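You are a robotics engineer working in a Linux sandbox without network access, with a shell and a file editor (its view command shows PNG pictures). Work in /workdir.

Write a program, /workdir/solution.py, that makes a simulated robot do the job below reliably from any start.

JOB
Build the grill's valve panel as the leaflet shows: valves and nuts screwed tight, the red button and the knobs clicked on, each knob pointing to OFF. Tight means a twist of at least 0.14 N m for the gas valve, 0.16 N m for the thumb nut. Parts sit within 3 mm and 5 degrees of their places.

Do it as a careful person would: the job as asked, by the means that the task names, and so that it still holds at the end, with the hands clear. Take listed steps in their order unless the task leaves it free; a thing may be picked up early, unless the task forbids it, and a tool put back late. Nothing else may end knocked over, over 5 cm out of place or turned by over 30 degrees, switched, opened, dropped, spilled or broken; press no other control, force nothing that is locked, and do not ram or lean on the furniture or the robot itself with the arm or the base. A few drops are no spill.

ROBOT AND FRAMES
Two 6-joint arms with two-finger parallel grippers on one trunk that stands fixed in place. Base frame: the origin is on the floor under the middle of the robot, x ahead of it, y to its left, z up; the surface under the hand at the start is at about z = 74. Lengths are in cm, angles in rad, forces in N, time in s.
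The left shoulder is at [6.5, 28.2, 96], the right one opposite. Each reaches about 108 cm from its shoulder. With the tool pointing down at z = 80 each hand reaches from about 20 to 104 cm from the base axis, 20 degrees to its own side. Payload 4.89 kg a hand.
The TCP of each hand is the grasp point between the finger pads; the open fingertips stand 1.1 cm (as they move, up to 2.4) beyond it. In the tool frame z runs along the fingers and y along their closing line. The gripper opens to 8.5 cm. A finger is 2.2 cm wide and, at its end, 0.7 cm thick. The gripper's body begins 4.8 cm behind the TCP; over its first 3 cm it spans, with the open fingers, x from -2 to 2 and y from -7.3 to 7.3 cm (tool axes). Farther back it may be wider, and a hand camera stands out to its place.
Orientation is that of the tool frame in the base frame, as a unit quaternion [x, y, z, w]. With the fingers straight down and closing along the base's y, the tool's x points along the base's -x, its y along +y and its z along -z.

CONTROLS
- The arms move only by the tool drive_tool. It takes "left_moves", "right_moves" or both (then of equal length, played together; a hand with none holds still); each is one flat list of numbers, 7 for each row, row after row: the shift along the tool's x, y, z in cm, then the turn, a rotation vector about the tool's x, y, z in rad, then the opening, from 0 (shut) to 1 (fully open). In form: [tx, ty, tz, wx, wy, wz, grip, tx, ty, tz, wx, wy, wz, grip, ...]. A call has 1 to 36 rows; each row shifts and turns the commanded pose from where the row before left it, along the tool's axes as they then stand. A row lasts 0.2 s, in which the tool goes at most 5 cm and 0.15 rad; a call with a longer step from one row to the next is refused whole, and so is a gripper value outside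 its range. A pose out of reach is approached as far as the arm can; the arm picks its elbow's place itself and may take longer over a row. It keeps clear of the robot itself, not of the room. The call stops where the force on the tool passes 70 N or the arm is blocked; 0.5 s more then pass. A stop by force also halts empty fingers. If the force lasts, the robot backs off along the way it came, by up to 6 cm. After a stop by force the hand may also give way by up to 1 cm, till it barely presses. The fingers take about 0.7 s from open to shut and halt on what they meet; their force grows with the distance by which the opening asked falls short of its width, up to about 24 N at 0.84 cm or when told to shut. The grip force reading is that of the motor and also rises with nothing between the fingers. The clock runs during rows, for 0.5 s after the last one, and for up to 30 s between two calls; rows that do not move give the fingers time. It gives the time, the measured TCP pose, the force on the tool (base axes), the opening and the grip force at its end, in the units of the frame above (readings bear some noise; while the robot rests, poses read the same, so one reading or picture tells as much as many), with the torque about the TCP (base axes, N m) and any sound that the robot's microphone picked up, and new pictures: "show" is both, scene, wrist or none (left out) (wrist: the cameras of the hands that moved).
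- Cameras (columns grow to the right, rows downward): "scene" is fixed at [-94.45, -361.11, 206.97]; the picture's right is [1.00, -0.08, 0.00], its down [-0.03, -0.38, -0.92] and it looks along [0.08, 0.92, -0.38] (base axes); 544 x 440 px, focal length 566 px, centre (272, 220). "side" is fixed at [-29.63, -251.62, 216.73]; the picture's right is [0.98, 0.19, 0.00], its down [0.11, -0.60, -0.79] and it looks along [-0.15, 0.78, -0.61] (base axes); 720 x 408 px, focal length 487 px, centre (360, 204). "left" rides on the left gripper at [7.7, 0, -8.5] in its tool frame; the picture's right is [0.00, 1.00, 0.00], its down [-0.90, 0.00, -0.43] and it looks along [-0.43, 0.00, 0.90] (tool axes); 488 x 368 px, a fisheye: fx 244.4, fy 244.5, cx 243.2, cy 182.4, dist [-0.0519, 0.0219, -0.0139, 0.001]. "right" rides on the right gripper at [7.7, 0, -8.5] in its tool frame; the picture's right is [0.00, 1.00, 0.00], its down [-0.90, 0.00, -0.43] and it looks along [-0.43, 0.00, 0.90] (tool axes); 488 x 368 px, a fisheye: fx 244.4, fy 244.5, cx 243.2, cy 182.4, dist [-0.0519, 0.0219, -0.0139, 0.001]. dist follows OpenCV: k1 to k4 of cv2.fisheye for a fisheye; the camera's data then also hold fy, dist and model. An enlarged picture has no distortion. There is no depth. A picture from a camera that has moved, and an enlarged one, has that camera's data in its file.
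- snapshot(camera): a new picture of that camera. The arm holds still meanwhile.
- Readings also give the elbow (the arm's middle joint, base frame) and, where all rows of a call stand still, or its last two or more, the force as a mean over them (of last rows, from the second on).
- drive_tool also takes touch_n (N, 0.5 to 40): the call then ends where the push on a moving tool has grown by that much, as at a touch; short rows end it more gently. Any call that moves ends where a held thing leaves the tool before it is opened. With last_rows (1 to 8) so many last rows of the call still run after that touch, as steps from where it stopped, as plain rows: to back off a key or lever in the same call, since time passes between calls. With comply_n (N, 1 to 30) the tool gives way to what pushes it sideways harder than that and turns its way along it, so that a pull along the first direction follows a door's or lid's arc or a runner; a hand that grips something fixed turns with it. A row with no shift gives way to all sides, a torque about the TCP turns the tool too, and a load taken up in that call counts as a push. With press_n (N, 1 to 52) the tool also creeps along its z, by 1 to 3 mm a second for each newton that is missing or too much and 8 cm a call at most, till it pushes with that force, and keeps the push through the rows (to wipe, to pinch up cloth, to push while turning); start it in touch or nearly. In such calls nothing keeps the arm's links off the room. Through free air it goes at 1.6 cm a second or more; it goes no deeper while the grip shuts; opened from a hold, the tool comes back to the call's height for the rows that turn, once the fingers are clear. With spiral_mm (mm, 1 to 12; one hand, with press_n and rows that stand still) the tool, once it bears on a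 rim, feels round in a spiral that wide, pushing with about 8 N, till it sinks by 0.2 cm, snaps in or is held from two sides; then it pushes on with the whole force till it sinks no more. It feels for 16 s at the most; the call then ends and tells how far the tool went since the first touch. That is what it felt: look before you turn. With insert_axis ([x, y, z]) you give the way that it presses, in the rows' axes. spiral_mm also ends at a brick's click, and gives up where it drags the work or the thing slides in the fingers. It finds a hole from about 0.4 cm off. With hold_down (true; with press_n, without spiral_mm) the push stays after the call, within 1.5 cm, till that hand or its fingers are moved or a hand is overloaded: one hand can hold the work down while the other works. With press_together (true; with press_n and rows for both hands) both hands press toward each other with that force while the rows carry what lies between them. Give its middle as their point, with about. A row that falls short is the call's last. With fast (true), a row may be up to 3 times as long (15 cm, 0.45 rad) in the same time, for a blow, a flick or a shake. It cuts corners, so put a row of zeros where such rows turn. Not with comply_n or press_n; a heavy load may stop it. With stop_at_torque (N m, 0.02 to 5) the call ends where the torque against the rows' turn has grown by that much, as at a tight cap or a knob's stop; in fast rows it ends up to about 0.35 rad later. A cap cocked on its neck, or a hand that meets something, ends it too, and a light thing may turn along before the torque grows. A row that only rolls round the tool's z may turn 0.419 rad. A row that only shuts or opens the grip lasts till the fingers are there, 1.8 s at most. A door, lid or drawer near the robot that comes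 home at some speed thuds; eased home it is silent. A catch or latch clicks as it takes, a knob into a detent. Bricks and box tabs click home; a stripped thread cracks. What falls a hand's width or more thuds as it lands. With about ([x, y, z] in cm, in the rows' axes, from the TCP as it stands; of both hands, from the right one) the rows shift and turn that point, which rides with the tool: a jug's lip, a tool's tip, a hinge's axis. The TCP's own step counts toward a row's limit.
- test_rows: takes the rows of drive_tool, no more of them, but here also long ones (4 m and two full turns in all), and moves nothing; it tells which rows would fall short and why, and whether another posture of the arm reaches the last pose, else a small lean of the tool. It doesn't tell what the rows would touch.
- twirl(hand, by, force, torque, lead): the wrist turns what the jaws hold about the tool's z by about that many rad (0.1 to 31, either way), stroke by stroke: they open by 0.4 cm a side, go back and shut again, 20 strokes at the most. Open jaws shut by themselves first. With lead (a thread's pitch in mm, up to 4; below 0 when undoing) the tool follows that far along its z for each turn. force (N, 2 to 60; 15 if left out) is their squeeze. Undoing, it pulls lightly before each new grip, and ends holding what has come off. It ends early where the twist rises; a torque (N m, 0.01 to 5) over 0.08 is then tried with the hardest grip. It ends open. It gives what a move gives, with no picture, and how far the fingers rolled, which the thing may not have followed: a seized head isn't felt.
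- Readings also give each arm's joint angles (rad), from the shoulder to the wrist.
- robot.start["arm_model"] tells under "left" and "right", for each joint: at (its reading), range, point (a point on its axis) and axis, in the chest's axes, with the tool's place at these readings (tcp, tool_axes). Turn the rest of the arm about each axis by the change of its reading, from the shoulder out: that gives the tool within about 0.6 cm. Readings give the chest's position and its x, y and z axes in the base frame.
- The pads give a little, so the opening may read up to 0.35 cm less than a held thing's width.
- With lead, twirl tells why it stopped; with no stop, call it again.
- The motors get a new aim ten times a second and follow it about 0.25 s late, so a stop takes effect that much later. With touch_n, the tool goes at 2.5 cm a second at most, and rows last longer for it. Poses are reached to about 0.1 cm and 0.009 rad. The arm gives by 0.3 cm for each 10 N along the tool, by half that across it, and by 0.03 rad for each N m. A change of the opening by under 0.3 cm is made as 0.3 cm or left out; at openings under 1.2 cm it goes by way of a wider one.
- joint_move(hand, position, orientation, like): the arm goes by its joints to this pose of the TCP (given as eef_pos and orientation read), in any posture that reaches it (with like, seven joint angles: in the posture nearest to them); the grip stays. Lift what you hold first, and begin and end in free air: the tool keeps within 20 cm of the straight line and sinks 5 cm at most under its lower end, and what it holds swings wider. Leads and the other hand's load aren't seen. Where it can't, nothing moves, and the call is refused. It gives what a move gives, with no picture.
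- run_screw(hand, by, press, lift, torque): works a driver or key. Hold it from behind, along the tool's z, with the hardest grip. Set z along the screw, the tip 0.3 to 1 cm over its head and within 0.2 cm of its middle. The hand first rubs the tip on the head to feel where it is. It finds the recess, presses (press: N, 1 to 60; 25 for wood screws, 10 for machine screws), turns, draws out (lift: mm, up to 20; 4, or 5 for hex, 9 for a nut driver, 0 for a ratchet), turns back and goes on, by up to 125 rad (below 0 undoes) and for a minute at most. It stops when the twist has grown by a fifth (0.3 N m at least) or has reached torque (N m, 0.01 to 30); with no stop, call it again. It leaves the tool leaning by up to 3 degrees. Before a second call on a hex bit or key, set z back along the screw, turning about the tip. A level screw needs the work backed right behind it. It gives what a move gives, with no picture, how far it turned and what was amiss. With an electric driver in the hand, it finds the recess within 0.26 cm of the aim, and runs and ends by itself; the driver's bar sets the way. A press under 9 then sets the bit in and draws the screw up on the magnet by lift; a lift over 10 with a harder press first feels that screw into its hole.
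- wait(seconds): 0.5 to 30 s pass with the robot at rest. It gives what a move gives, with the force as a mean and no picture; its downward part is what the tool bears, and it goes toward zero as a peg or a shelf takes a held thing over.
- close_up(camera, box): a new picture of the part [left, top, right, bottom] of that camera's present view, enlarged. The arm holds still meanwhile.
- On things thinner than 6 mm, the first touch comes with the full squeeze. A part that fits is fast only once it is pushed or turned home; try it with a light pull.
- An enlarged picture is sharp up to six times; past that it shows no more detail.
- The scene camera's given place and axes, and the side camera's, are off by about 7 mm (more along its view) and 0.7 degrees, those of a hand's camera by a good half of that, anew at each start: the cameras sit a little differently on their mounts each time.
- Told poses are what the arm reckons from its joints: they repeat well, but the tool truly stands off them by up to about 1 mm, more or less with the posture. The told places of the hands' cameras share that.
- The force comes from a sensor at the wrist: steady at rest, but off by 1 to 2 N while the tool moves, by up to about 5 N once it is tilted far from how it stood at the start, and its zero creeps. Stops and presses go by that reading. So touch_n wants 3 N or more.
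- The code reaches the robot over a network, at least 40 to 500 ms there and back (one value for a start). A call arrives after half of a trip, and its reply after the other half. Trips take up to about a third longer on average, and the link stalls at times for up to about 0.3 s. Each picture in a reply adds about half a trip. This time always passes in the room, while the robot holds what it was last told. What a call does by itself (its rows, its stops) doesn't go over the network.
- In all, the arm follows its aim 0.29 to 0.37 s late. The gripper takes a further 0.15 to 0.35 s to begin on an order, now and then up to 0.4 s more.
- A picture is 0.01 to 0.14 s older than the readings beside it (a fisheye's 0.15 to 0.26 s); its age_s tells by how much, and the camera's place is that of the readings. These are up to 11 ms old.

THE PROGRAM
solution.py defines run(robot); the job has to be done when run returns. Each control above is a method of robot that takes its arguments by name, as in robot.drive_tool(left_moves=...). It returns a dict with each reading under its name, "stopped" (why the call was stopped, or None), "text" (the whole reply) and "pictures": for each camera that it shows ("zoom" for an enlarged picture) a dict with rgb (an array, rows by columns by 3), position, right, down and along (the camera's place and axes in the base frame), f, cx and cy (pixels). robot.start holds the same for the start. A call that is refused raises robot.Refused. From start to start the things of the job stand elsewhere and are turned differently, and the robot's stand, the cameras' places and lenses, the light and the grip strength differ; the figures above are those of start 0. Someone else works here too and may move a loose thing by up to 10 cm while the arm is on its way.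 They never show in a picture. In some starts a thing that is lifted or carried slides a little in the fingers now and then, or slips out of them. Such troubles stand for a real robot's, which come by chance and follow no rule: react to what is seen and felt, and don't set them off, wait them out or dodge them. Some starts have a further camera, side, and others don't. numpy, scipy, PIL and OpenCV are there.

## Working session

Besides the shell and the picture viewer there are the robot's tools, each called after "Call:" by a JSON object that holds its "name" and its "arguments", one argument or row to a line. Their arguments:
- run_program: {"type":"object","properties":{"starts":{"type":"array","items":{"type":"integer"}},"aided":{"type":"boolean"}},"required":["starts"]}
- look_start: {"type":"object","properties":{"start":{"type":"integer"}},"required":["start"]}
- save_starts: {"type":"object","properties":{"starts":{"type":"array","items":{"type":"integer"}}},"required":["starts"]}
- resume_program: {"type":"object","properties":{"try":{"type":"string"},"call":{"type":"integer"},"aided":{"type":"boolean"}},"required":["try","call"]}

Start 0 reads:
t: 0.0
left_eef_pos: [56.98, 30.42, 103.91]
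left_orientation: [0.0, 1.0, 0.0, -0.001]
left_force: [0.0, 0.0, 0.0]
left_torque: [0.0, 0.0, 0.0]
left_grip_width: 8.51
left_grip_force: 0.0
left_joint angles: [-0.035, 0.065, 0.0, 1.772, 1.834, 1.571, -0.035]
left_elbow: [8.7, 41.4, 138.4]
right_eef_pos: [61.71, -24.62, 102.02]
right_orientation: [0.0, 1.0, 0.0, 0.0]
right_force: [0.0, 0.0, 0.0]
right_torque: [0.0, 0.0, 0.0]
right_grip_width: 8.51
right_grip_force: 0.1
right_joint angles: [0.072, 0.22, 0.0, 1.642, 1.862, 1.571, 0.072]
right_elbow: [15.21, -40.6, 137.48]
chest position: [-0.01, 0.0, 96.02]
chest axes: [[1.0, 0.0, 0.0], [0.0, 1.0, 0.0], [0.0, 0.0, 1.0]]
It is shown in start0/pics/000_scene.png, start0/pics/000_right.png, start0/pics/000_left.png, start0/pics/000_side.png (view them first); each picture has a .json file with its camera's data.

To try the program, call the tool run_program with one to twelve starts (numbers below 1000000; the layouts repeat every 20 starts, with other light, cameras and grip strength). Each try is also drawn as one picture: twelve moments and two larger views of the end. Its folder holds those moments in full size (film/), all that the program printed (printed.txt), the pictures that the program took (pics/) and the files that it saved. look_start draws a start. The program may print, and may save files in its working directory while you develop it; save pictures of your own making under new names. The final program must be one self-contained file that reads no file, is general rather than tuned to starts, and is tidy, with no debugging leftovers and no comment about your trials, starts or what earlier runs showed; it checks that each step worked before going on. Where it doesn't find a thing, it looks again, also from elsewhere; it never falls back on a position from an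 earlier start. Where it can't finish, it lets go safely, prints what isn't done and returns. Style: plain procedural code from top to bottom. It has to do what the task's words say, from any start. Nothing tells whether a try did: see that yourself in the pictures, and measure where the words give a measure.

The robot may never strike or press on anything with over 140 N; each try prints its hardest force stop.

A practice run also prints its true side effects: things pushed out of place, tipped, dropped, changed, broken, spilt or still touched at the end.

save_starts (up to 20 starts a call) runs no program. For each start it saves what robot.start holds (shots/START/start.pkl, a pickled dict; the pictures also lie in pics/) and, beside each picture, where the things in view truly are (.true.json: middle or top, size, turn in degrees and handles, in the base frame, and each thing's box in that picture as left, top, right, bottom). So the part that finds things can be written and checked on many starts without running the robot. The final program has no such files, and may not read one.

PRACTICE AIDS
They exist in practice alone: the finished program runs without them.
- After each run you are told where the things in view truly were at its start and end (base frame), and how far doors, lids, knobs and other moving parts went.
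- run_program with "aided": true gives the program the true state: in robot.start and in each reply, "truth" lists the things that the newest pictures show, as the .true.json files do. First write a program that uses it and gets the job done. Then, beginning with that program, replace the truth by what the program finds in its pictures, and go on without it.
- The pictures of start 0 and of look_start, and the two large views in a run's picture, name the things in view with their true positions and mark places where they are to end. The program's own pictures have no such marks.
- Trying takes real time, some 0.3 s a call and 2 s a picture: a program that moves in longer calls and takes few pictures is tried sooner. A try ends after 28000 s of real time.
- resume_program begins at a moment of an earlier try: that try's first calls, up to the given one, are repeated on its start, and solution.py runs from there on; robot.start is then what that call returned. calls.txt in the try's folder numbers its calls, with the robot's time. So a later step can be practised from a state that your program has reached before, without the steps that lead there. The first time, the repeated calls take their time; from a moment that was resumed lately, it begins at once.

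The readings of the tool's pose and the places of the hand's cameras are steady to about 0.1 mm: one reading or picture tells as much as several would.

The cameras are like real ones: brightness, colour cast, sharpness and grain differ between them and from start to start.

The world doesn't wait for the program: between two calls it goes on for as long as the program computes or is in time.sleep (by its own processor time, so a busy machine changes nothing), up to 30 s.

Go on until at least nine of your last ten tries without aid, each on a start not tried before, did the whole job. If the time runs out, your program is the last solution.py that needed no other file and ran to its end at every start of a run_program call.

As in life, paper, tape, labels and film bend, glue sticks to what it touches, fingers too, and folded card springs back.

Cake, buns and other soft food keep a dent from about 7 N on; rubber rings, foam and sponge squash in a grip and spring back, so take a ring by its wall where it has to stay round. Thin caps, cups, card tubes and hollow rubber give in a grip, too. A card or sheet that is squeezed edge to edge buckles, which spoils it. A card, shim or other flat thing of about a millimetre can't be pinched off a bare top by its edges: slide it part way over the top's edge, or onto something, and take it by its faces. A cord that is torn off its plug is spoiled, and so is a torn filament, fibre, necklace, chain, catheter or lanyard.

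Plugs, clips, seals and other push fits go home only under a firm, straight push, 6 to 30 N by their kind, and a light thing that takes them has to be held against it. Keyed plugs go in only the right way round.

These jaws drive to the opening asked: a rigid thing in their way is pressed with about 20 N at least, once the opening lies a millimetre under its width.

```bash
cd /workdir; ls -laR . | head -50; for f in start0/pics/*.json; do echo $f; cat $f; echo; done; nproc; python3 -c "import cv2, scipy, numpy; print(cv2.__version__, scipy.__version__, numpy.__version__)"
```

```text
.:
total 16
drwxr-xr-x  4 agent agent 4096 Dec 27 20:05 .
drwxr-xr-x 22 root  root  4096 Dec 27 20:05 ..
drwxr-xr-x  2 agent agent 4096 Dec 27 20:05 pics
drwxr-xr-x  3 agent agent 4096 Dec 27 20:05 start0

./pics:
total 8
drwxr-xr-x 2 agent agent 4096 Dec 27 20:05 .
drwxr-xr-x 4 agent agent 4096 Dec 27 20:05 ..

./start0:
total 12
drwxr-xr-x 3 agent agent 4096 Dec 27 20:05 .
drwxr-xr-x 4 agent agent 4096 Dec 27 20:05 ..
drwxr-xr-x 2 agent agent 4096 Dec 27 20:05 pics

./start0/pics:
total 1528
drwxr-xr-x 2 agent agent   4096 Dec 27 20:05 .
drwxr-xr-x 3 agent agent   4096 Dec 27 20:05 ..
-rw-r--r-- 1 agent agent    265 Jan  1  1970 000_left.json
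-rw-r--r-- 1 agent agent 273893 Jan  1  1970 000_left.png
-rw-r--r-- 1 agent agent    268 Jan  1  1970 000_right.json
-rw-r--r-- 1 agent agent 272314 Jan  1  1970 000_right.png
-rw-r--r-- 1 agent agent    199 Jan  1  1970 000_scene.json
-rw-r--r-- 1 agent agent 428754 Jan  1  1970 000_scene.png
-rw-r--r-- 1 agent agent    197 Jan  1  1970 000_side.json
-rw-r--r-- 1 agent agent 557998 Jan  1  1970 000_side.png
start0/pics/000_left.json
{"position": [49.25, 30.48, 112.31], "right": [-0.0009, 1.0, 0.0015], "down": [0.9028, 0.0002, 0.43], "along": [0.43, 0.0018, -0.9028], "f": 244.4, "cx": 243.2, "cy": 182.4, "fy": 244.5, "dist": [-0.0519, 0.0219, -0.0139, 0.001], "model": "fisheye", "age_s": 0.228}
start0/pics/000_right.json
{"position": [54.06, -24.67, 110.41], "right": [0.0005, 1.0, 0.0009], "down": [0.9023, -0.0009, 0.431], "along": [0.431, 0.0005, -0.9023], "f": 244.4, "cx": 243.2, "cy": 182.4, "fy": 244.5, "dist": [-0.0519, 0.0219, -0.0139, 0.001], "model": "fisheye", "age_s": 0.186}
start0/pics/000_scene.json
{"position": [-94.45, -361.11, 206.97], "right": [0.9966, -0.0821, 0.0], "down": [-0.0314, -0.3814, -0.9239], "along": [0.0759, 0.9208, -0.3827], "f": 566.4, "cx": 272.0, "cy": 220.0, "age_s": 0.028}
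start0/pics/000_side.json
{"position": [-29.63, -251.62, 216.73], "right": [0.9826, 0.1856, 0.0], "down": [0.1135, -0.6007, -0.7914], "along": [-0.1469, 0.7776, -0.6113], "f": 487.2, "cx": 360.0, "cy": 204.0, "age_s": 0.02}
2
4.12.0 1.16.1 2.3.5
```

View /workdir/start0/pics/000_scene.png

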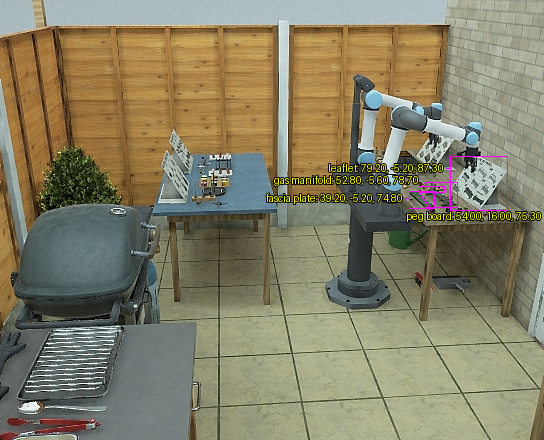

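View /workdir/start0/pics/000_right.png

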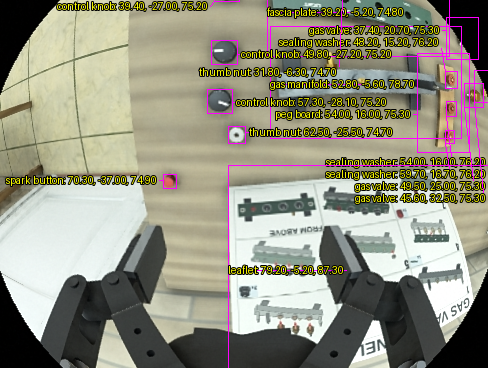

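View /workdir/start0/pics/000_left.png

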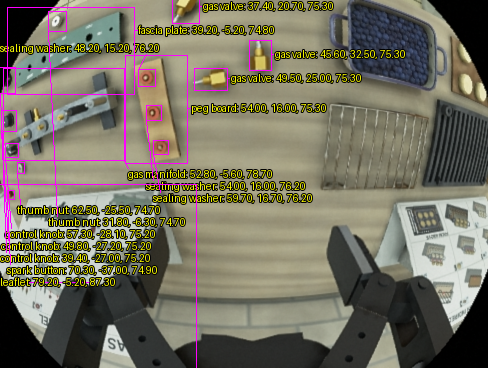

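View /workdir/start0/pics/000_side.png

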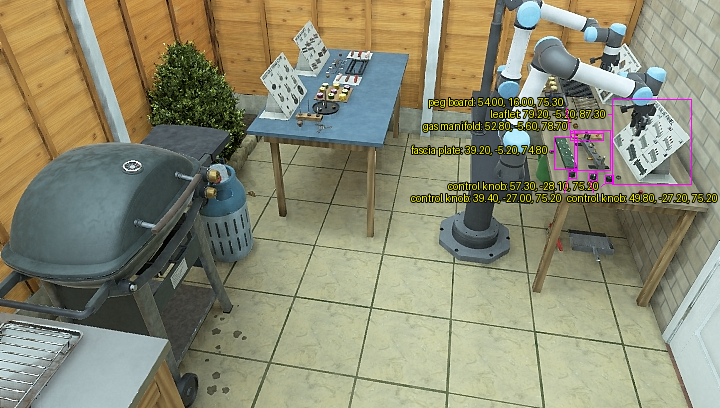

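Call:
{"name": "save_starts", "arguments": {
  "starts": [0,1,2,3,4,5,6,7,8,9,10,11,12,13,14,15,16,17,18,19]
}}

```text
shots/0: start.pkl, pics/000_scene.true.json, pics/000_right.true.json, pics/000_left.true.json, pics/000_side.true.json
shots/1: start.pkl, pics/000_scene.true.json, pics/000_right.true.json, pics/000_left.true.json, pics/000_side.true.json
shots/2: start.pkl, pics/000_scene.true.json, pics/000_right.true.json, pics/000_left.true.json, pics/000_side.true.json
shots/3: start.pkl, pics/000_scene.true.json, pics/000_right.true.json, pics/000_left.true.json, pics/000_side.true.json
shots/4: start.pkl, pics/000_scene.true.json, pics/000_right.true.json, pics/000_left.true.json, pics/000_side.true.json
shots/5: start.pkl, pics/000_scene.true.json, pics/000_right.true.json, pics/000_left.true.json, pics/000_side.true.json
shots/6: start.pkl, pics/000_scene.true.json, pics/000_right.true.json, pics/000_left.true.json, pics/000_side.true.json
shots/7: start.pkl, pics/000_scene.true.json, pics/000_right.true.json, pics/000_left.true.json, pics/000_side.true.json
shots/8: start.pkl, pics/000_scene.true.json, pics/000_right.true.json, pics/000_left.true.json, pics/000_side.true.json
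shots/9: start.pkl, pics/000_scene.true.json, pics/000_right.true.json, pics/000_left.true.json, pics/000_side.true.json
shots/10: start.pkl, pics/000_scene.true.json, pics/000_right.true.json, pics/000_left.true.json, pics/000_side.true.json
shots/11: start.pkl, pics/000_scene.true.json, pics/000_right.true.json, pics/000_left.true.json, pics/000_side.true.json
shots/12: start.pkl, pics/000_scene.true.json, pics/000_right.true.json, pics/000_left.true.json, pics/000_side.true.json
shots/13: start.pkl, pics/000_scene.true.json, pics/000_right.true.json, pics/000_left.true.json, pics/000_side.true.json
shots/14: start.pkl, pics/000_scene.true.json, pics/000_right.true.json, pics/000_left.true.json, pics/000_side.true.json
shots/15: start.pkl, pics/000_scene.true.json, pics/000_right.true.json, pics/000_left.true.json, pics/000_side.true.json
shots/16: start.pkl, pics/000_scene.true.json, pics/000_right.true.json, pics/000_left.true.json, pics/000_side.true.json
shots/17: start.pkl, pics/000_scene.true.json, pics/000_right.true.json, pics/000_left.true.json, pics/000_side.true.json
shots/18: start.pkl, pics/000_scene.true.json, pics/000_right.true.json, pics/000_left.true.json, pics/000_side.true.json
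shots/19: start.pkl, pics/000_scene.true.json, pics/000_right.true.json, pics/000_left.true.json, pics/000_side.true.json
```

```bash
cd /workdir; ls -R shots/0; python3 -c "
import pickle, numpy as np
s=pickle.load(open('shots/0/start.pkl','rb'))
for k,v in s.items():
    if k=='pictures':
        for c,p in v.items():
            print(c,{a:(b.shape if a=='rgb' else b) for a,b in p.items()})
    else: print(k,':',v)
"; for c in scene right left side; do echo $c; cat shots/0/pics/000_$c.true.json; echo; done
```

```text
shots/0:
pics
start.pkl

shots/0/pics:
000_left.json
000_left.png
000_left.true.json
000_right.json
000_right.png
000_right.true.json
000_scene.json
000_scene.png
000_scene.true.json
000_side.json
000_side.png
000_side.true.json
stopped : None
text : t: 0.0
left_eef_pos: [56.98, 30.42, 103.91]
left_orientation: [0.0, 1.0, 0.0, -0.001]
left_force: [0.0, 0.0, 0.0]
left_torque: [0.0, 0.0, 0.0]
left_grip_width: 8.51
left_grip_force: 0.0
left_joint angles: [-0.035, 0.065, 0.0, 1.772, 1.834, 1.571, -0.035]
left_elbow: [8.7, 41.4, 138.4]
right_eef_pos: [61.71, -24.62, 102.02]
right_orientation: [0.0, 1.0, 0.0, 0.0]
right_force: [0.0, 0.0, 0.0]
right_torque: [0.0, 0.0, 0.0]
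right_grip_width: 8.51
right_grip_force: 0.1
right_joint angles: [0.072, 0.22, 0.0, 1.642, 1.862, 1.571, 0.072]
right_elbow: [15.21, -40.6, 137.48]
chest position: [-0.01, 0.0, 96.02]
chest axes: [[1.0, 0.0, 0.0], [0.0, 1.0, 0.0], [0.0, 0.0, 1.0]]
t : 0.0
left_eef_pos : [56.98, 30.42, 103.91]
left_orientation : [0.0, 1.0, 0.0, -0.001]
left_force : [0.0, 0.0, 0.0]
left_torque : [0.0, 0.0, 0.0]
left_grip_width : 8.51
left_grip_force : 0.0
left_joint angles : [-0.035, 0.065, 0.0, 1.772, 1.834, 1.571, -0.035]
left_elbow : [8.7, 41.4, 138.4]
right_eef_pos : [61.71, -24.62, 102.02]
right_orientation : [0.0, 1.0, 0.0, 0.0]
right_force : [0.0, 0.0, 0.0]
right_torque : [0.0, 0.0, 0.0]
right_grip_width : 8.51
right_grip_force : 0.1
right_joint angles : [0.072, 0.22, 0.0, 1.642, 1.862, 1.571, 0.072]
right_elbow : [15.21, -40.6, 137.48]
chest position : [-0.01, 0.0, 96.02]
chest axes : [[1.0, 0.0, 0.0], [0.0, 1.0, 0.0], [0.0, 0.0, 1.0]]
scene {'position': array([ -94.45, -361.11,  206.97]), 'right': array([ 0.9966, -0.0821,  0.    ]), 'down': array([-0.0314, -0.3814, -0.9239]), 'along': array([ 0.0759,  0.9208, -0.3827]), 'f': 566.4, 'cx': 272.0, 'cy': 220.0, 'age_s': 0.028, 'rgb': (440, 544, 3)}
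right {'position': array([ 54.06, -24.67, 110.41]), 'right': array([5.e-04, 1.e+00, 9.e-04]), 'down': array([ 9.023e-01, -9.000e-04,  4.310e-01]), 'along': array([ 4.310e-01,  5.000e-04, -9.023e-01]), 'f': 244.4, 'cx': 243.2, 'cy': 182.4, 'fy': 244.5, 'dist': array([-0.0519,  0.0219, -0.0139,  0.001 ]), 'model': 'fisheye', 'age_s': 0.186, 'rgb': (368, 488, 3)}
left {'position': array([ 49.25,  30.48, 112.31]), 'right': array([-9.0e-04,  1.0e+00,  1.5e-03]), 'down': array([9.028e-01, 2.000e-04, 4.300e-01]), 'along': array([ 0.43  ,  0.0018, -0.9028]), 'f': 244.4, 'cx': 243.2, 'cy': 182.4, 'fy': 244.5, 'dist': array([-0.0519,  0.0219, -0.0139,  0.001 ]), 'model': 'fisheye', 'age_s': 0.228, 'rgb': (368, 488, 3)}
side {'position': array([ -29.63, -251.62,  216.73]), 'right': array([0.9826, 0.1856, 0.    ]), 'down': array([ 0.1135, -0.6007, -0.7914]), 'along': array([-0.1469,  0.7776, -0.6113]), 'f': 487.2, 'cx': 360.0, 'cy': 204.0, 'age_s': 0.02, 'rgb': (408, 720, 3)}
arm_model : {'left': {'at': [-0.03578, 0.06405, 0.0, 1.77203, 1.83504, 1.57097, -0.03508], 'range': [[-2.96706, 2.96706], [-1.65806, 1.95477], [0.0, 0.0], [0.03491, 2.86234], [-1.15192, 4.76475], [-2.96706, 2.96706], [-3.05433, 3.05433]], 'point': [[6.0, 42.0, 0.0], [6.49, 28.21, 0.0], [6.49, 28.21, 0.0], [8.74, 41.4, 42.41], [46.55, 42.75, 32.14], [47.0, 30.06, 32.14], [56.98, 30.42, 22.13]], 'axis': [[0.0, 0.0, -1.0], [-0.0357, 0.9994, 0.0], [0.0, 0.0, 0.0], [-0.0357, 0.9994, 0.0], [0.0357, -0.9994, 0.0], [0.9994, 0.0357, -0.001], [0.0011, -0.0001, 1.0]], 'slides': [False, False, False, False, False, False, False], 'tcp': [56.97, 30.42, 7.92], 'tool_axes': [[-1.0, -0.0007, 0.0011], [-0.0007, 1.0, 0.0001], [-0.0011, 0.0001, -1.0]]}, 'right': {'at': [0.07103, 0.21956, 0.0, 1.64253, 1.86209, 1.57167, 0.07191], 'range':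 [[-2.96706, 2.96706], [-1.65806, 1.95477], [0.0, 0.0], [0.03491, 2.86234], [-1.15192, 4.76475], [-2.96706, 2.96706], [-3.05433, 3.05433]], 'point': [[6.0, -42.0, 0.0], [5.02, -28.23, 0.0], [5.02, -28.23, 0.0], [15.18, -40.65, 41.48], [52.64, -37.98, 30.22], [51.74, -25.31, 30.22], [61.71, -24.61, 20.22]], 'axis': [[0.0, 0.0, 1.0], [-0.0709, 0.9975, 0.0], [0.0, 0.0, 0.0], [-0.0709, 0.9975, 0.0], [0.0709, -0.9975, 0.0], [-0.9975, -0.0709, -0.0001], [0.0001, -0.0008, -1.0]], 'slides': [False, False, False, False, False, False, False], 'tcp': [61.72, -24.62, 6.02], 'tool_axes': [[-1.0, 0.0008, -0.0001], [0.0008, 1.0, -0.0008], [0.0001, -0.0008, -1.0]]}}
scene
{"time_s": 0.0, "things": [{"name": "gas manifold", "centre": [52.8, -5.6, 78.7], "size": [29.0, 10.4, 9.3], "yaw": 99.0, "tilt": 0, "foot_top_z": [74.0, 83.3], "box": [425, 182, 457, 207]}, {"name": "sealing washer", "centre": [48.2, 15.2, 76.2], "size": [2.3, 2.2, 0.4], "yaw": -82.0, "tilt": 0, "foot_top_z": [76.0, 76.4]}, {"name": "sealing washer", "centre": [54.0, 16.0, 76.2], "size": [2.3, 2.2, 0.4], "yaw": -82.0, "tilt": 0, "foot_top_z": [76.0, 76.4]}, {"name": "sealing washer", "centre": [59.7, 16.7, 76.2], "size": [2.3, 2.2, 0.4], "yaw": -82.0, "tilt": 0, "foot_top_z": [76.0, 76.4]}, {"name": "fascia plate", "centre": [39.2, -5.2, 74.8], "size": [30.6, 5.8, 1.7], "yaw": -87.0, "tilt": 0, "foot_top_z": [74.0, 75.7], "box": [409, 191, 434, 208]}, {"name": "gas valve", "centre": [49.5, 25.0, 75.3], "size": [2.6, 3.0, 4.8], "yaw": 99.0, "tilt": 90, "foot_top_z": [74.0, 76.6]}, {"name": "gas valve", "centre": [45.6, 32.5, 75.3], "size": [2.6, 3.0, 4.8], "yaw": 3.0, "tilt": 90, "foot_top_z": [74.0, 76.6]}, {"name": "gas valve", "centre": [37.4, 20.7, 75.3], "size": [2.6, 3.0, 4.8], "yaw": 151.0, "tilt": 90, "foot_top_z":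 [74.0, 76.6]}, {"name": "thumb nut", "centre": [62.5, -25.5, 74.7], "size": [2.4, 2.4, 1.4], "yaw": 86.0, "tilt": 0, "foot_top_z": [74.0, 75.4]}, {"name": "thumb nut", "centre": [31.8, -6.3, 74.7], "size": [2.4, 2.4, 1.4], "yaw": -76.0, "tilt": 0, "foot_top_z": [74.0, 75.4]}, {"name": "control knob", "centre": [57.3, -28.1, 75.2], "size": [3.6, 3.4, 2.4], "yaw": -22.0, "tilt": 0, "foot_top_z": [74.0, 76.4]}, {"name": "control knob", "centre": [49.8, -27.2, 75.2], "size": [3.6, 3.4, 2.4], "yaw": -180.0, "tilt": 0, "foot_top_z": [74.0, 76.4]}, {"name": "control knob", "centre": [39.4, -27.0, 75.2], "size": [3.6, 3.4, 2.4], "yaw": 1.0, "tilt": 0, "foot_top_z": [74.0, 76.4]}, {"name": "spark button", "centre": [70.3, -37.0, 74.9], "size": [1.9, 1.9, 1.8], "yaw": -9.0, "tilt": 0, "foot_top_z": [74.0, 75.8]}, {"name": "leaflet", "centre": [79.2, -5.2, 87.3], "size": [42.0, 19.3, 26.5], "yaw": -85.0, "tilt": 0, "foot_top_z": [74.0, 100.5], "box": [450, 156, 507, 210]}, {"name": "peg board", "centre": [54.0, 16.0, 75.3], "size": [5.0, 17.0, 2.6], "yaw": -82.0, "tilt": 0, "foot_top_z": [74.0, 76.6], "box": [419, 186, 444, 192]}]}
right
{"time_s": 0.0, "things": [{"name": "gas manifold", "centre": [52.8, -5.6, 78.7], "size": [29.0, 10.4, 9.3], "yaw": 99.0, "tilt": 0, "foot_top_z": [74.0, 83.3], "box": [270, 26, 461, 138]}, {"name": "sealing washer", "centre": [48.2, 15.2, 76.2], "size": [2.3, 2.2, 0.4], "yaw": -82.0, "tilt": 0, "foot_top_z": [76.0, 76.4], "box": [445, 71, 457, 88]}, {"name": "sealing washer", "centre": [54.0, 16.0, 76.2], "size": [2.3, 2.2, 0.4], "yaw": -82.0, "tilt": 0, "foot_top_z": [76.0, 76.4], "box": [446, 101, 456, 116]}, {"name": "sealing washer", "centre": [59.7, 16.7, 76.2], "size": [2.3, 2.2, 0.4], "yaw": -82.0, "tilt": 0, "foot_top_z": [76.0, 76.4], "box":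 [445, 130, 454, 143]}, {"name": "fascia plate", "centre": [39.2, -5.2, 74.8], "size": [30.6, 5.8, 1.7], "yaw": -87.0, "tilt": 0, "foot_top_z": [74.0, 75.7], "box": [267, -33, 449, 56]}, {"name": "gas valve", "centre": [49.5, 25.0, 75.3], "size": [2.6, 3.0, 4.8], "yaw": 99.0, "tilt": 90, "foot_top_z": [74.0, 76.6], "box": [464, 83, 483, 107]}, {"name": "gas valve", "centre": [45.6, 32.5, 75.3], "size": [2.6, 3.0, 4.8], "yaw": 3.0, "tilt": 90, "foot_top_z": [74.0, 76.6], "box": [474, 70, 493, 102]}, {"name": "gas valve", "centre": [37.4, 20.7, 75.3], "size": [2.6, 3.0, 4.8], "yaw": 151.0, "tilt": 90, "foot_top_z": [74.0, 76.6], "box": [446, 17, 478, 59]}, {"name": "thumb nut", "centre": [62.5, -25.5, 74.7], "size": [2.4, 2.4, 1.4], "yaw": 86.0, "tilt": 0, "foot_top_z": [74.0, 75.4], "box": [228, 126, 245, 143]}, {"name": "thumb nut", "centre": [31.8, -6.3, 74.7], "size": [2.4, 2.4, 1.4], "yaw": -76.0, "tilt": 0, "foot_top_z": [74.0, 75.4], "box": [343, -42, 367, -23]}, {"name": "control knob", "centre": [57.3, -28.1, 75.2], "size": [3.6, 3.4, 2.4], "yaw": -22.0, "tilt": 0, "foot_top_z": [74.0, 76.4], "box": [207, 89, 232, 113]}, {"name": "control knob", "centre": [49.8, -27.2, 75.2], "size": [3.6, 3.4, 2.4], "yaw": -180.0, "tilt": 0, "foot_top_z": [74.0, 76.4], "box": [211, 40, 237, 64]}, {"name": "control knob", "centre": [39.4, -27.0, 75.2], "size": [3.6, 3.4, 2.4], "yaw": 1.0, "tilt": 0, "foot_top_z": [74.0, 76.4], "box": [214, -22, 239, 1]}, {"name": "spark button", "centre": [70.3, -37.0, 74.9], "size": [1.9, 1.9, 1.8], "yaw": -9.0, "tilt": 0, "foot_top_z": [74.0, 75.8], "box": [163, 174, 176, 188]}, {"name": "leaflet", "centre": [79.2, -5.2, 87.3], "size": [42.0, 19.3, 26.5], "yaw": -85.0, "tilt": 0, "foot_top_z": [74.0, 100.5], "box": [228, 165, 494, 376]}, {"name":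 "peg board", "centre": [54.0, 16.0, 75.3], "size": [5.0, 17.0, 2.6], "yaw": -82.0, "tilt": 0, "foot_top_z": [74.0, 76.6], "box": [417, 53, 469, 152]}]}
left
{"time_s": 0.0, "things": [{"name": "gas manifold", "centre": [52.8, -5.6, 78.7], "size": [29.0, 10.4, 9.3], "yaw": 99.0, "tilt": 0, "foot_top_z": [74.0, 83.3], "box": [3, 68, 124, 160]}, {"name": "sealing washer", "centre": [48.2, 15.2, 76.2], "size": [2.3, 2.2, 0.4], "yaw": -82.0, "tilt": 0, "foot_top_z": [76.0, 76.4], "box": [138, 69, 155, 86]}, {"name": "sealing washer", "centre": [54.0, 16.0, 76.2], "size": [2.3, 2.2, 0.4], "yaw": -82.0, "tilt": 0, "foot_top_z": [76.0, 76.4], "box": [146, 105, 161, 120]}, {"name": "sealing washer", "centre": [59.7, 16.7, 76.2], "size": [2.3, 2.2, 0.4], "yaw": -82.0, "tilt": 0, "foot_top_z": [76.0, 76.4], "box": [153, 140, 168, 154]}, {"name": "fascia plate", "centre": [39.2, -5.2, 74.8], "size": [30.6, 5.8, 1.7], "yaw": -87.0, "tilt": 0, "foot_top_z": [74.0, 75.7], "box": [7, 7, 134, 94]}, {"name": "gas valve", "centre": [49.5, 25.0, 75.3], "size": [2.6, 3.0, 4.8], "yaw": 99.0, "tilt": 90, "foot_top_z": [74.0, 76.6], "box": [194, 68, 227, 90]}, {"name": "gas valve", "centre": [45.6, 32.5, 75.3], "size": [2.6, 3.0, 4.8], "yaw": 3.0, "tilt": 90, "foot_top_z": [74.0, 76.6], "box": [249, 40, 271, 70]}, {"name": "gas valve", "centre": [37.4, 20.7, 75.3], "size": [2.6, 3.0, 4.8], "yaw": 151.0, "tilt": 90, "foot_top_z": [74.0, 76.6], "box": [172, -8, 199, 23]}, {"name": "thumb nut", "centre": [62.5, -25.5, 74.7], "size": [2.4, 2.4, 1.4], "yaw": 86.0, "tilt": 0, "foot_top_z": [74.0, 75.4], "box": [17, 162, 24, 173]}, {"name": "thumb nut", "centre": [31.8, -6.3, 74.7], "size": [2.4, 2.4, 1.4], "yaw": -76.0, "tilt": 0, "foot_top_z": [74.0, 75.4], "box": [48, 11, 66, 31]}, {"name": "control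 knob", "centre": [57.3, -28.1, 75.2], "size": [3.6, 3.4, 2.4], "yaw": -22.0, "tilt": 0, "foot_top_z": [74.0, 76.4], "box": [5, 143, 18, 157]}, {"name": "control knob", "centre": [49.8, -27.2, 75.2], "size": [3.6, 3.4, 2.4], "yaw": -180.0, "tilt": 0, "foot_top_z": [74.0, 76.4], "box": [1, 110, 16, 131]}, {"name": "control knob", "centre": [39.4, -27.0, 75.2], "size": [3.6, 3.4, 2.4], "yaw": 1.0, "tilt": 0, "foot_top_z": [74.0, 76.4], "box": [-3, 67, 15, 93]}, {"name": "spark button", "centre": [70.3, -37.0, 74.9], "size": [1.9, 1.9, 1.8], "yaw": -9.0, "tilt": 0, "foot_top_z": [74.0, 75.8], "box": [7, 190, 14, 199]}, {"name": "leaflet", "centre": [79.2, -5.2, 87.3], "size": [42.0, 19.3, 26.5], "yaw": -85.0, "tilt": 0, "foot_top_z": [74.0, 100.5], "box": [-16, 184, 196, 375]}, {"name": "peg board", "centre": [54.0, 16.0, 75.3], "size": [5.0, 17.0, 2.6], "yaw": -82.0, "tilt": 0, "foot_top_z": [74.0, 76.6], "box": [125, 55, 187, 163]}]}
side
{"time_s": 0.0, "things": [{"name": "gas manifold", "centre": [52.8, -5.6, 78.7], "size": [29.0, 10.4, 9.3], "yaw": 99.0, "tilt": 0, "foot_top_z": [74.0, 83.3], "box": [574, 130, 610, 170]}, {"name": "sealing washer", "centre": [48.2, 15.2, 76.2], "size": [2.3, 2.2, 0.4], "yaw": -82.0, "tilt": 0, "foot_top_z": [76.0, 76.4]}, {"name": "sealing washer", "centre": [54.0, 16.0, 76.2], "size": [2.3, 2.2, 0.4], "yaw": -82.0, "tilt": 0, "foot_top_z": [76.0, 76.4]}, {"name": "sealing washer", "centre": [59.7, 16.7, 76.2], "size": [2.3, 2.2, 0.4], "yaw": -82.0, "tilt": 0, "foot_top_z": [76.0, 76.4]}, {"name": "fascia plate", "centre": [39.2, -5.2, 74.8], "size": [30.6, 5.8, 1.7], "yaw": -87.0, "tilt": 0, "foot_top_z": [74.0, 75.7], "box": [554, 137, 577, 169]}, {"name": "gas valve", "centre": [49.5, 25.0, 75.3], "size": [2.6, 3.0, 4.8], "yaw": 99.0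, "tilt": 90, "foot_top_z": [74.0, 76.6]}, {"name": "gas valve", "centre": [45.6, 32.5, 75.3], "size": [2.6, 3.0, 4.8], "yaw": 3.0, "tilt": 90, "foot_top_z": [74.0, 76.6]}, {"name": "gas valve", "centre": [37.4, 20.7, 75.3], "size": [2.6, 3.0, 4.8], "yaw": 151.0, "tilt": 90, "foot_top_z": [74.0, 76.6]}, {"name": "thumb nut", "centre": [62.5, -25.5, 74.7], "size": [2.4, 2.4, 1.4], "yaw": 86.0, "tilt": 0, "foot_top_z": [74.0, 75.4]}, {"name": "thumb nut", "centre": [31.8, -6.3, 74.7], "size": [2.4, 2.4, 1.4], "yaw": -76.0, "tilt": 0, "foot_top_z": [74.0, 75.4]}, {"name": "control knob", "centre": [57.3, -28.1, 75.2], "size": [3.6, 3.4, 2.4], "yaw": -22.0, "tilt": 0, "foot_top_z": [74.0, 76.4], "box": [605, 175, 613, 183]}, {"name": "control knob", "centre": [49.8, -27.2, 75.2], "size": [3.6, 3.4, 2.4], "yaw": -180.0, "tilt": 0, "foot_top_z": [74.0, 76.4], "box": [589, 173, 597, 180]}, {"name": "control knob", "centre": [39.4, -27.0, 75.2], "size": [3.6, 3.4, 2.4], "yaw": 1.0, "tilt": 0, "foot_top_z": [74.0, 76.4], "box": [568, 171, 576, 178]}, {"name": "spark button", "centre": [70.3, -37.0, 74.9], "size": [1.9, 1.9, 1.8], "yaw": -9.0, "tilt": 0, "foot_top_z": [74.0, 75.8]}, {"name": "leaflet", "centre": [79.2, -5.2, 87.3], "size": [42.0, 19.3, 26.5], "yaw": -85.0, "tilt": 0, "foot_top_z": [74.0, 100.5], "box": [612, 99, 691, 184]}, {"name": "peg board", "centre": [54.0, 16.0, 75.3], "size": [5.0, 17.0, 2.6], "yaw": -82.0, "tilt": 0, "foot_top_z": [74.0, 76.6], "box": [570, 133, 603, 140]}]}
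```

```bash
cd /workdir; mkdir -p tools view; cat > tools/truth.py <<'E'
import json, glob, pickle, numpy as np
def truth(i):
    best=[]
    for c in ['scene','side','left','right']:
        try: t=json.load(open(f'/workdir/shots/{i}/pics/000_{c}.true.json'))['things']
        except Exception: continue
        for x in t:
            if not any(x['name']==b['name'] and x['centre']==b['centre'] for b in best): best.append(x)
    return best
if __name__=='__main__':
    for i in range(20):
        s=pickle.load(open(f'/workdir/shots/{i}/start.pkl','rb'))
        print('==',i,s['left_eef_pos'],s['right_eef_pos'],s['left_orientation'],s['chest position'],list(s['pictures']), s['pictures']['left']['rgb'].shape, s['pictures']['left']['f'])
        for x in sorted(truth(i),key=lambda x:x['name']):
            print('   ',x['name'],x['centre'],x['size'],x['yaw'],x['tilt'],x['foot_top_z'], {k:v for k,v in x.items() if k not in('name','centre','size','yaw','tilt','foot_top_z','box')} or '')
E
python3 tools/truth.py > view/truth.txt; head -130 view/truth.txt; grep == view/truth.txt
```

```text
== 0 [56.98, 30.42, 103.91] [61.71, -24.62, 102.02] [0.0, 1.0, 0.0, -0.001] [-0.01, 0.0, 96.02] ['scene', 'right', 'left', 'side'] (368, 488, 3) 244.4
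    control knob [57.3, -28.1, 75.2] [3.6, 3.4, 2.4] -22.0 0 [74.0, 76.4] 
    control knob [49.8, -27.2, 75.2] [3.6, 3.4, 2.4] -180.0 0 [74.0, 76.4] 
    control knob [39.4, -27.0, 75.2] [3.6, 3.4, 2.4] 1.0 0 [74.0, 76.4] 
    fascia plate [39.2, -5.2, 74.8] [30.6, 5.8, 1.7] -87.0 0 [74.0, 75.7] 
    gas manifold [52.8, -5.6, 78.7] [29.0, 10.4, 9.3] 99.0 0 [74.0, 83.3] 
    gas valve [49.5, 25.0, 75.3] [2.6, 3.0, 4.8] 99.0 90 [74.0, 76.6] 
    gas valve [45.6, 32.5, 75.3] [2.6, 3.0, 4.8] 3.0 90 [74.0, 76.6] 
    gas valve [37.4, 20.7, 75.3] [2.6, 3.0, 4.8] 151.0 90 [74.0, 76.6] 
    leaflet [79.2, -5.2, 87.3] [42.0, 19.3, 26.5] -85.0 0 [74.0, 100.5] 
    peg board [54.0, 16.0, 75.3] [5.0, 17.0, 2.6] -82.0 0 [74.0, 76.6] 
    sealing washer [48.2, 15.2, 76.2] [2.3, 2.2, 0.4] -82.0 0 [76.0, 76.4] 
    sealing washer [54.0, 16.0, 76.2] [2.3, 2.2, 0.4] -82.0 0 [76.0, 76.4] 
    sealing washer [59.7, 16.7, 76.2] [2.3, 2.2, 0.4] -82.0 0 [76.0, 76.4] 
    spark button [70.3, -37.0, 74.9] [1.9, 1.9, 1.8] -9.0 0 [74.0, 75.8] 
    thumb nut [62.5, -25.5, 74.7] [2.4, 2.4, 1.4] 86.0 0 [74.0, 75.4] 
    thumb nut [31.8, -6.3, 74.7] [2.4, 2.4, 1.4] -76.0 0 [74.0, 75.4] 
== 1 [65.31, 22.85, 102.4] [64.6, -29.53, 109.64] [-0.001, 1.0, 0.0, 0.0] [-0.0, -0.0, 96.0] ['scene', 'right', 'left', 'side'] (368, 488, 3) 244.4
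    control knob [64.4, -20.8, 75.2] [3.6, 3.4, 2.4] 159.0 0 [74.0, 76.4] 
    control knob [56.6, -31.1, 75.2] [3.6, 3.4, 2.4] 87.0 0 [74.0, 76.4] 
    control knob [75.4, -23.0, 75.2] [3.6, 3.4, 2.4] -176.0 0 [74.0, 76.4] 
    fascia plate [37.1, 13.0, 74.8] [30.6, 5.8, 1.7] -93.0 0 [74.0, 75.7] 
    gas manifold [55.4, -1.7, 78.7] [29.0, 10.4, 9.3] 98.0 0 [74.0, 83.3] 
    gas valve [49.2, 39.6, 75.3] [2.6, 3.0, 4.8] 32.0 90 [74.0, 76.6] 
    gas valve [37.5, 34.7, 75.3] [2.6, 3.0, 4.8] 11.0 90 [74.0, 76.6] 
    gas valve [58.2, 40.1, 75.3] [2.6, 3.0, 4.8] -16.0 90 [74.0, 76.6] 
    leaflet [80.1, 10.5, 87.3] [42.0, 19.3, 26.5] -89.0 0 [74.0, 100.5] 
    peg board [57.2, 20.3, 75.3] [5.0, 17.0, 2.6] -102.0 0 [74.0, 76.6] 
    sealing washer [51.5, 21.5, 76.2] [2.3, 2.2, 0.4] -102.0 0 [76.0, 76.4] 
    sealing washer [57.2, 20.3, 76.2] [2.3, 2.2, 0.4] -102.0 0 [76.0, 76.4] 
    sealing washer [62.9, 19.1, 76.2] [2.3, 2.2, 0.4] -102.0 0 [76.0, 76.4] 
    spark button [39.3, -14.0, 74.9] [1.9, 1.9, 1.8] -40.0 0 [74.0, 75.8] 
    thumb nut [35.9, -19.7, 74.7] [2.4, 2.4, 1.4] 111.0 0 [74.0, 75.4] 
    thumb nut [41.4, -27.5, 74.7] [2.4, 2.4, 1.4] 60.0 0 [74.0, 75.4] 
== 2 [60.37, 22.81, 106.25] [62.51, -29.42, 101.14] [0.0, 1.0, 0.0, 0.0] [0.01, -0.01, 95.99] ['scene', 'right', 'left', 'side'] (368, 488, 3) 244.4
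    control knob [39.8, -27.0, 75.2] [3.6, 3.4, 2.4] -121.0 0 [74.0, 76.4] 
    control knob [51.1, -23.3, 75.2] [3.6, 3.4, 2.4] -151.0 0 [74.0, 76.4] 
    control knob [40.6, -14.5, 75.2] [3.6, 3.4, 2.4] 180.0 0 [74.0, 76.4] 
    fascia plate [32.1, 1.2, 74.8] [30.6, 5.8, 1.7] -87.0 0 [74.0, 75.7] 
    gas manifold [51.7, -2.2, 78.7] [29.0, 10.4, 9.3] -97.0 0 [74.0, 83.3] 
    gas valve [30.8, 25.2, 75.3] [2.6, 3.0, 4.8] -41.0 90 [74.0, 76.6] 
    gas valve [45.7, 33.8, 75.3] [2.6, 3.0, 4.8] -13.0 90 [74.0, 76.6] 
    gas valve [53.0, 36.8, 75.3] [2.6, 3.0, 4.8] -144.0 90 [74.0, 76.6] 
    leaflet [70.5, 2.3, 87.3] [42.0, 19.3, 26.5] -92.0 0 [74.0, 100.5] 
    peg board [46.4, 26.2, 75.3] [5.0, 17.0, 2.6] -89.0 0 [74.0, 76.6] 
    sealing washer [40.6, 26.0, 76.2] [2.3, 2.2, 0.4] -89.0 0 [76.0, 76.4] 
    sealing washer [46.4, 26.2, 76.2] [2.3, 2.2, 0.4] -89.0 0 [76.0, 76.4] 
    sealing washer [52.2, 26.3, 76.2] [2.3, 2.2, 0.4] -89.0 0 [76.0, 76.4] 
    spark button [45.9, -29.0, 74.9] [1.9, 1.9, 1.8] 128.0 0 [74.0, 75.8] 
    thumb nut [60.4, -23.3, 74.7] [2.4, 2.4, 1.4] 111.0 0 [74.0, 75.4] 
    thumb nut [37.3, -32.5, 74.7] [2.4, 2.4, 1.4] -82.0 0 [74.0, 75.4] 
== 3 [54.52, 46.2, 106.34] [54.36, -13.73, 107.14] [0.0, 1.0, 0.0, 0.0] [0.01, -0.0, 96.02] ['scene', 'right', 'left', 'side'] (368, 488, 3) 244.4
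    control knob [33.1, -20.0, 75.2] [3.6, 3.4, 2.4] 163.0 0 [74.0, 76.4] 
    control knob [46.7, -22.2, 75.2] [3.6, 3.4, 2.4] 5.0 0 [74.0, 76.4] 
    control knob [47.2, -10.3, 75.2] [3.6, 3.4, 2.4] -106.0 0 [74.0, 76.4] 
    fascia plate [31.2, 15.2, 74.8] [30.6, 5.8, 1.7] 85.0 0 [74.0, 75.7] 
    gas manifold [45.0, 9.1, 78.7] [29.0, 10.4, 9.3] -98.0 0 [74.0, 83.3] 
    gas valve [62.3, 46.3, 75.3] [2.6, 3.0, 4.8] -8.0 90 [74.0, 76.6] 
    gas valve [41.6, 41.5, 75.3] [2.6, 3.0, 4.8] 111.0 90 [74.0, 76.6] 
    gas valve [56.3, 24.3, 75.3] [2.6, 3.0, 4.8] 175.0 90 [74.0, 76.6] 
    peg board [48.2, 32.3, 75.3] [5.0, 17.0, 2.6] -83.0 0 [74.0, 76.6] 
    sealing washer [42.4, 31.5, 76.2] [2.3, 2.2, 0.4] -83.0 0 [76.0, 76.4] 
    sealing washer [48.2, 32.3, 76.2] [2.3, 2.2, 0.4] -83.0 0 [76.0, 76.4] 
    sealing washer [53.9, 33.0, 76.2] [2.3, 2.2, 0.4] -83.0 0 [76.0, 76.4] 
    spark button [57.5, 4.5, 74.9] [1.9, 1.9, 1.8] -13.0 0 [74.0, 75.8] 
    thumb nut [43.2, -16.2, 74.7] [2.4, 2.4, 1.4] 113.0 0 [74.0, 75.4] 
    thumb nut [54.9, -21.7, 74.7] [2.4, 2.4, 1.4] -17.0 0 [74.0, 75.4] 
    wire trivet [55.0, 69.3, 75.5] [21.9, 14.9, 3.0] -90.0 0 [74.0, 77.0] 
== 4 [62.39, 16.67, 102.71] [49.77, -25.8, 107.32] [0.0, 1.0, 0.001, 0.0] [0.01, -0.0, 95.99] ['scene', 'right', 'left', 'side'] (368, 488, 3) 244.4
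    control knob [32.1, -18.5, 75.2] [3.6, 3.4, 2.4] 39.0 0 [74.0, 76.4] 
    control knob [50.9, -27.1, 75.2] [3.6, 3.4, 2.4] -109.0 0 [74.0, 76.4] 
    control knob [67.4, -32.5, 75.2] [3.6, 3.4, 2.4] -113.0 0 [74.0, 76.4] 
    fascia plate [32.9, 3.0, 74.8] [30.6, 5.8, 1.7] -92.0 0 [74.0, 75.7] 
    gas manifold [52.3, -4.1, 78.7] [29.0, 10.4, 9.3] -79.0 0 [74.0, 83.3] 
    gas valve [56.7, 24.3, 75.3] [2.6, 3.0, 4.8] 63.0 90 [74.0, 76.6] 
    gas valve [46.0, 23.4, 75.3] [2.6, 3.0, 4.8] 74.0 90 [74.0, 76.6] 
    gas valve [61.0, 33.9, 75.3] [2.6, 3.0, 4.8] -50.0 90 [74.0, 76.6] 
    leaflet [74.0, 3.1, 87.3] [42.0, 19.3, 26.5] -83.0 0 [74.0, 100.5] 
    peg board [46.5, 16.5, 75.3] [5.0, 17.0, 2.6] -90.0 0 [74.0, 76.6] 
    sealing washer [40.7, 16.5, 76.2] [2.3, 2.2, 0.4] -90.0 0 [76.0, 76.4] 
    sealing washer [46.5, 16.5, 76.2] [2.3, 2.2, 0.4] -90.0 0 [76.0, 76.4] 
    sealing washer [52.3, 16.5, 76.2] [2.3, 2.2, 0.4] -90.0 0 [76.0, 76.4] 
    spark button [32.8, -36.9, 74.9] [1.9, 1.9, 1.8] -144.0 0 [74.0, 75.8] 
    thumb nut [37.6, -30.7, 74.7] [2.4, 2.4, 1.4] 116.0 0 [74.0, 75.4] 
    thumb nut [41.2, -14.7, 74.7] [2.4, 2.4, 1.4] 31.0 0 [74.0, 75.4] 
== 5 [66.0, 40.9, 109.45] [62.89, -16.32, 101.0] [0.0, 1.0, 0.0, 0.0] [0.01, 0.01, 95.99] ['scene', 'right', 'left', 'side'] (368, 488, 3) 244.4
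    control knob [43.6, -22.8, 75.2] [3.6, 3.4, 2.4] 129.0 0 [74.0, 76.4] 
    control knob [43.2, -14.9, 75.2] [3.6, 3.4, 2.4] 174.0 0 [74.0, 76.4] 
    control knob [37.6, -20.0, 75.2] [3.6, 3.4, 2.4] 87.0 0 [74.0, 76.4] 
    fascia plate [38.7, 6.4, 74.8] [30.6, 5.8, 1.7] -80.0 0 [74.0, 75.7] 
    gas manifold [56.2, 4.3, 78.7] [29.0, 10.4, 9.3] -76.0 0 [74.0, 83.3] 
    gas valve [59.7, 42.0, 75.3] [2.6, 3.0, 4.8] 68.0 90 [74.0, 76.6] 
    gas valve [39.2, 34.6, 75.3] [2.6, 3.0, 4.8] 35.0 90 [74.0, 76.6] 
    gas valve [56.4, 34.4, 75.3] [2.6, 3.0, 4.8] 78.0 90 [74.0, 76.6] 
    leaflet [81.1, 7.8, 87.3] [42.0, 19.3, 26.5] -93.0 0 [74.0, 100.5] 
    sealing washer [37.8, 27.3, 76.2] [2.3, 2.2, 0.4] -92.0 0 [76.0, 76.4] 
    sealing washer [43.5, 27.1, 76.2] [2.3, 2.2, 0.4] -92.0 0 [76.0, 76.4] 
    sealing washer [49.3, 26.9, 76.2] [2.3, 2.2, 0.4] -92.0 0 [76.0, 76.4] 
    spark button [51.3, -25.6, 74.9] [1.9, 1.9, 1.8] 74.0 0 [74.0, 75.8] 
    thumb nut [39.8, -30.2, 74.7] [2.4, 2.4, 1.4] -12.0 0 [74.0, 75.4] 
    thumb nut [70.7, -18.6, 74.7] [2.4, 2.4, 1.4] 61.0 0 [74.0, 75.4] 
    wire trivet [60.0, 64.3, 75.5] [21.9, 14.9, 3.0] -90.0 0 [74.0, 77.0] 
== 6 [66.91, 24.61, 102.96] [51.59, -21.89, 102.42] [0.0, 1.0, 0.0, 0.0] [0.01, -0.0, 96.0] ['scene', 'right', 'left', 'side'] (368, 488, 3) 244.4
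    control knob [25.1, -26.4, 75.2] [3.6, 3.4, 2.4] 36.0 0 [74.0, 76.4] 
    control knob [30.2, -17.8, 75.2] [3.6, 3.4, 2.4] 161.0 0 [74.0, 76.4] 
    control knob [39.1, -25.1, 75.2] [3.6, 3.4, 2.4] 59.0 0 [74.0, 76.4] 
    fascia plate [31.4, 6.5, 74.8] [30.6, 5.8, 1.7] 99.0 0 [74.0, 75.7] 
    gas manifold [46.2, 4.4, 78.7] [29.0, 10.4, 9.3] -100.0 0 [74.0, 83.3] 
    gas valve [27.6, 32.5, 75.3] [2.6, 3.0, 4.8] 21.0 90 [74.0, 76.6] 
    gas valve [53.9, 28.0, 75.3] [2.6, 3.0, 4.8] -115.0 90 [74.0, 76.6] 
    gas valve [33.4, 42.9, 75.3] [2.6, 3.0, 4.8] 37.0 90 [74.0, 76.6] 
    leaflet [70.0, 5.1, 87.3] [42.0, 19.3, 26.5] -83.0 0 [74.0, 100.5] 
    peg board [41.5, 26.5, 75.3] [5.0, 17.0, 2.6] -90.0 0 [74.0, 76.6] 
    sealing washer [35.7, 26.5, 76.2] [2.3, 2.2, 0.4] -90.0 0 [76.0, 76.4] 
    sealing washer [41.5, 26.5, 76.2] [2.3, 2.2, 0.4] -90.0 0 [76.0, 76.4] 
    sealing washer [47.3, 26.5, 76.2] [2.3, 2.2, 0.4] -90.0 0 [76.0, 76.4] 
    spark button [44.9, -14.5, 74.9] [1.9, 1.9, 1.8] -134.0 0 [74.0, 75.8] 
    thumb nut [33.0, -23.8, 74.7] [2.4, 2.4, 1.4] -44.0 0 [74.0, 75.4] 
    thumb nut [66.3, -22.2, 74.7] [2.4, 2.4, 1.4] -107.0 0 [74.0, 75.4] 
== 7 [62.88, 30.02, 103.68] [52.98, -18.2, 108.84] [0.0, 1.0, -0.001, 0.0] [-0.0, 0.0, 96.01] ['scene', 'right', 'left', 'side'] (368, 488, 3) 244.4
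    control knob [35.1, -4.8, 75.2] [3.6, 3.4, 2.4] 35.0 0 [74.0, 76.4] 
    control knob [35.3, -12.8, 75.2] [3.6, 3.4, 2.4] -133.0 0 [74.0, 76.4] 
    control knob [51.6, -23.7, 75.2] [3.6, 3.4, 2.4] 67.0 0 [74.0, 76.4] 
    fascia plate [25.2, 7.3, 74.8] [30.6, 5.8, 1.7] -94.0 0 [74.0, 75.7] 
    gas manifold [48.0, -1.2, 78.7] [29.0, 10.4, 9.3] -86.0 0 [74.0, 83.3] 
    gas valve [52.8, 40.2, 75.3] [2.6, 3.0, 4.8] 53.0 90 [74.0, 76.6] 
    gas valve [43.1, 33.9, 75.3] [2.6, 3.0, 4.8] 138.0 90 [74.0, 76.6] 
    gas valve [49.4, 48.7, 75.3] [2.6, 3.0, 4.8] -92.0 90 [74.0, 76.6] 
    leaflet [70.1, -2.1, 87.3] [42.0, 19.3, 26.5] -81.0 0 [74.0, 100.5] 
    peg board [46.7, 19.5, 75.3] [5.0, 17.0, 2.6] -88.0 0 [74.0, 76.6] 
== 0 [56.98, 30.42, 103.91] [61.71, -24.62, 102.02] [0.0, 1.0, 0.0, -0.001] [-0.01, 0.0, 96.02] ['scene', 'right', 'left', 'side'] (368, 488, 3) 244.4
== 1 [65.31, 22.85, 102.4] [64.6, -29.53, 109.64] [-0.001, 1.0, 0.0, 0.0] [-0.0, -0.0, 96.0] ['scene', 'right', 'left', 'side'] (368, 488, 3) 244.4
== 2 [60.37, 22.81, 106.25] [62.51, -29.42, 101.14] [0.0, 1.0, 0.0, 0.0] [0.01, -0.01, 95.99] ['scene', 'right', 'left', 'side'] (368, 488, 3) 244.4
== 3 [54.52, 46.2, 106.34] [54.36, -13.73, 107.14] [0.0, 1.0, 0.0, 0.0] [0.01, -0.0, 96.02] ['scene', 'right', 'left', 'side'] (368, 488, 3) 244.4
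== 4 [62.39, 16.67, 102.71] [49.77, -25.8, 107.32] [0.0, 1.0, 0.001, 0.0] [0.01, -0.0, 95.99] ['scene', 'right', 'left', 'side'] (368, 488, 3) 244.4
== 5 [66.0, 40.9, 109.45] [62.89, -16.32, 101.0] [0.0, 1.0, 0.0, 0.0] [0.01, 0.01, 95.99] ['scene', 'right', 'left', 'side'] (368, 488, 3) 244.4
== 6 [66.91, 24.61, 102.96] [51.59, -21.89, 102.42] [0.0, 1.0, 0.0, 0.0] [0.01, -0.0, 96.0] ['scene', 'right', 'left', 'side'] (368, 488, 3) 244.4
== 7 [62.88, 30.02, 103.68] [52.98, -18.2, 108.84] [0.0, 1.0, -0.001, 0.0] [-0.0, 0.0, 96.01] ['scene', 'right', 'left', 'side'] (368, 488, 3) 244.4
== 8 [65.26, 37.39, 103.32] [66.63, -17.64, 99.64] [0.0, 1.0, 0.0, 0.001] [0.01, 0.01, 96.0] ['scene', 'right', 'left', 'side'] (368, 488, 3) 244.4
== 9 [68.14, 23.5, 102.74] [63.89, -41.68, 105.52] [0.0, 1.0, 0.0, 0.0] [-0.01, 0.0, 96.01] ['scene', 'right', 'left', 'side'] (368, 488, 3) 244.4
== 10 [63.66, 11.78, 103.09] [61.81, -41.58, 101.45] [0.0, 1.0, 0.0, 0.0] [0.01, -0.0, 96.0] ['scene', 'right', 'left', 'side'] (368, 488, 3) 244.4
== 11 [59.28, 34.72, 103.83] [70.57, -27.97, 102.04] [0.0, 1.0, 0.0, 0.0] [0.01, 0.01, 95.99] ['scene', 'right', 'left', 'side'] (368, 488, 3) 244.4
== 12 [49.32, 37.55, 108.51] [53.07, -18.01, 107.6] [0.0, 1.0, 0.0, 0.0] [-0.01, 0.01, 96.01] ['scene', 'right', 'left', 'side'] (368, 488, 3) 244.4
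== 13 [60.81, 30.54, 109.94] [60.15, -20.63, 101.28] [0.0, 1.0, 0.0, 0.0] [-0.01, 0.01, 95.99] ['scene', 'right', 'left', 'side'] (368, 488, 3) 244.4
== 14 [62.49, 21.03, 99.99] [64.06, -33.98, 101.5] [0.0, 1.0, 0.0, 0.0] [0.01, 0.0, 96.01] ['scene', 'right', 'left', 'side'] (368, 488, 3) 244.4
== 15 [53.92, 15.29, 109.9] [61.41, -51.29, 101.91] [-0.001, 1.0, -0.002, 0.0] [-0.0, 0.01, 96.0] ['scene', 'right', 'left', 'side'] (368, 488, 3) 244.4
== 16 [61.93, 10.14, 103.28] [66.38, -43.39, 106.55] [0.001, 1.0, 0.0, 0.001] [0.0, -0.0, 96.0] ['scene', 'right', 'left', 'side'] (368, 488, 3) 244.4
== 17 [63.44, 17.7, 100.69] [54.84, -25.45, 108.68] [0.0, 1.0, 0.0, -0.001] [-0.01, -0.01, 96.0] ['scene', 'right', 'left', 'side'] (368, 488, 3) 244.4
== 18 [60.99, 16.34, 107.44] [61.38, -38.07, 109.58] [-0.001, 1.0, -0.001, -0.001] [0.0, 0.01, 96.0] ['scene', 'right', 'left', 'side'] (368, 488, 3) 244.4
== 19 [54.94, 11.1, 108.08] [48.29, -35.81, 101.75] [0.0, 1.0, 0.0, 0.0] [0.01, -0.01, 96.01] ['scene', 'right', 'left', 'side'] (368, 488, 3) 244.4
```

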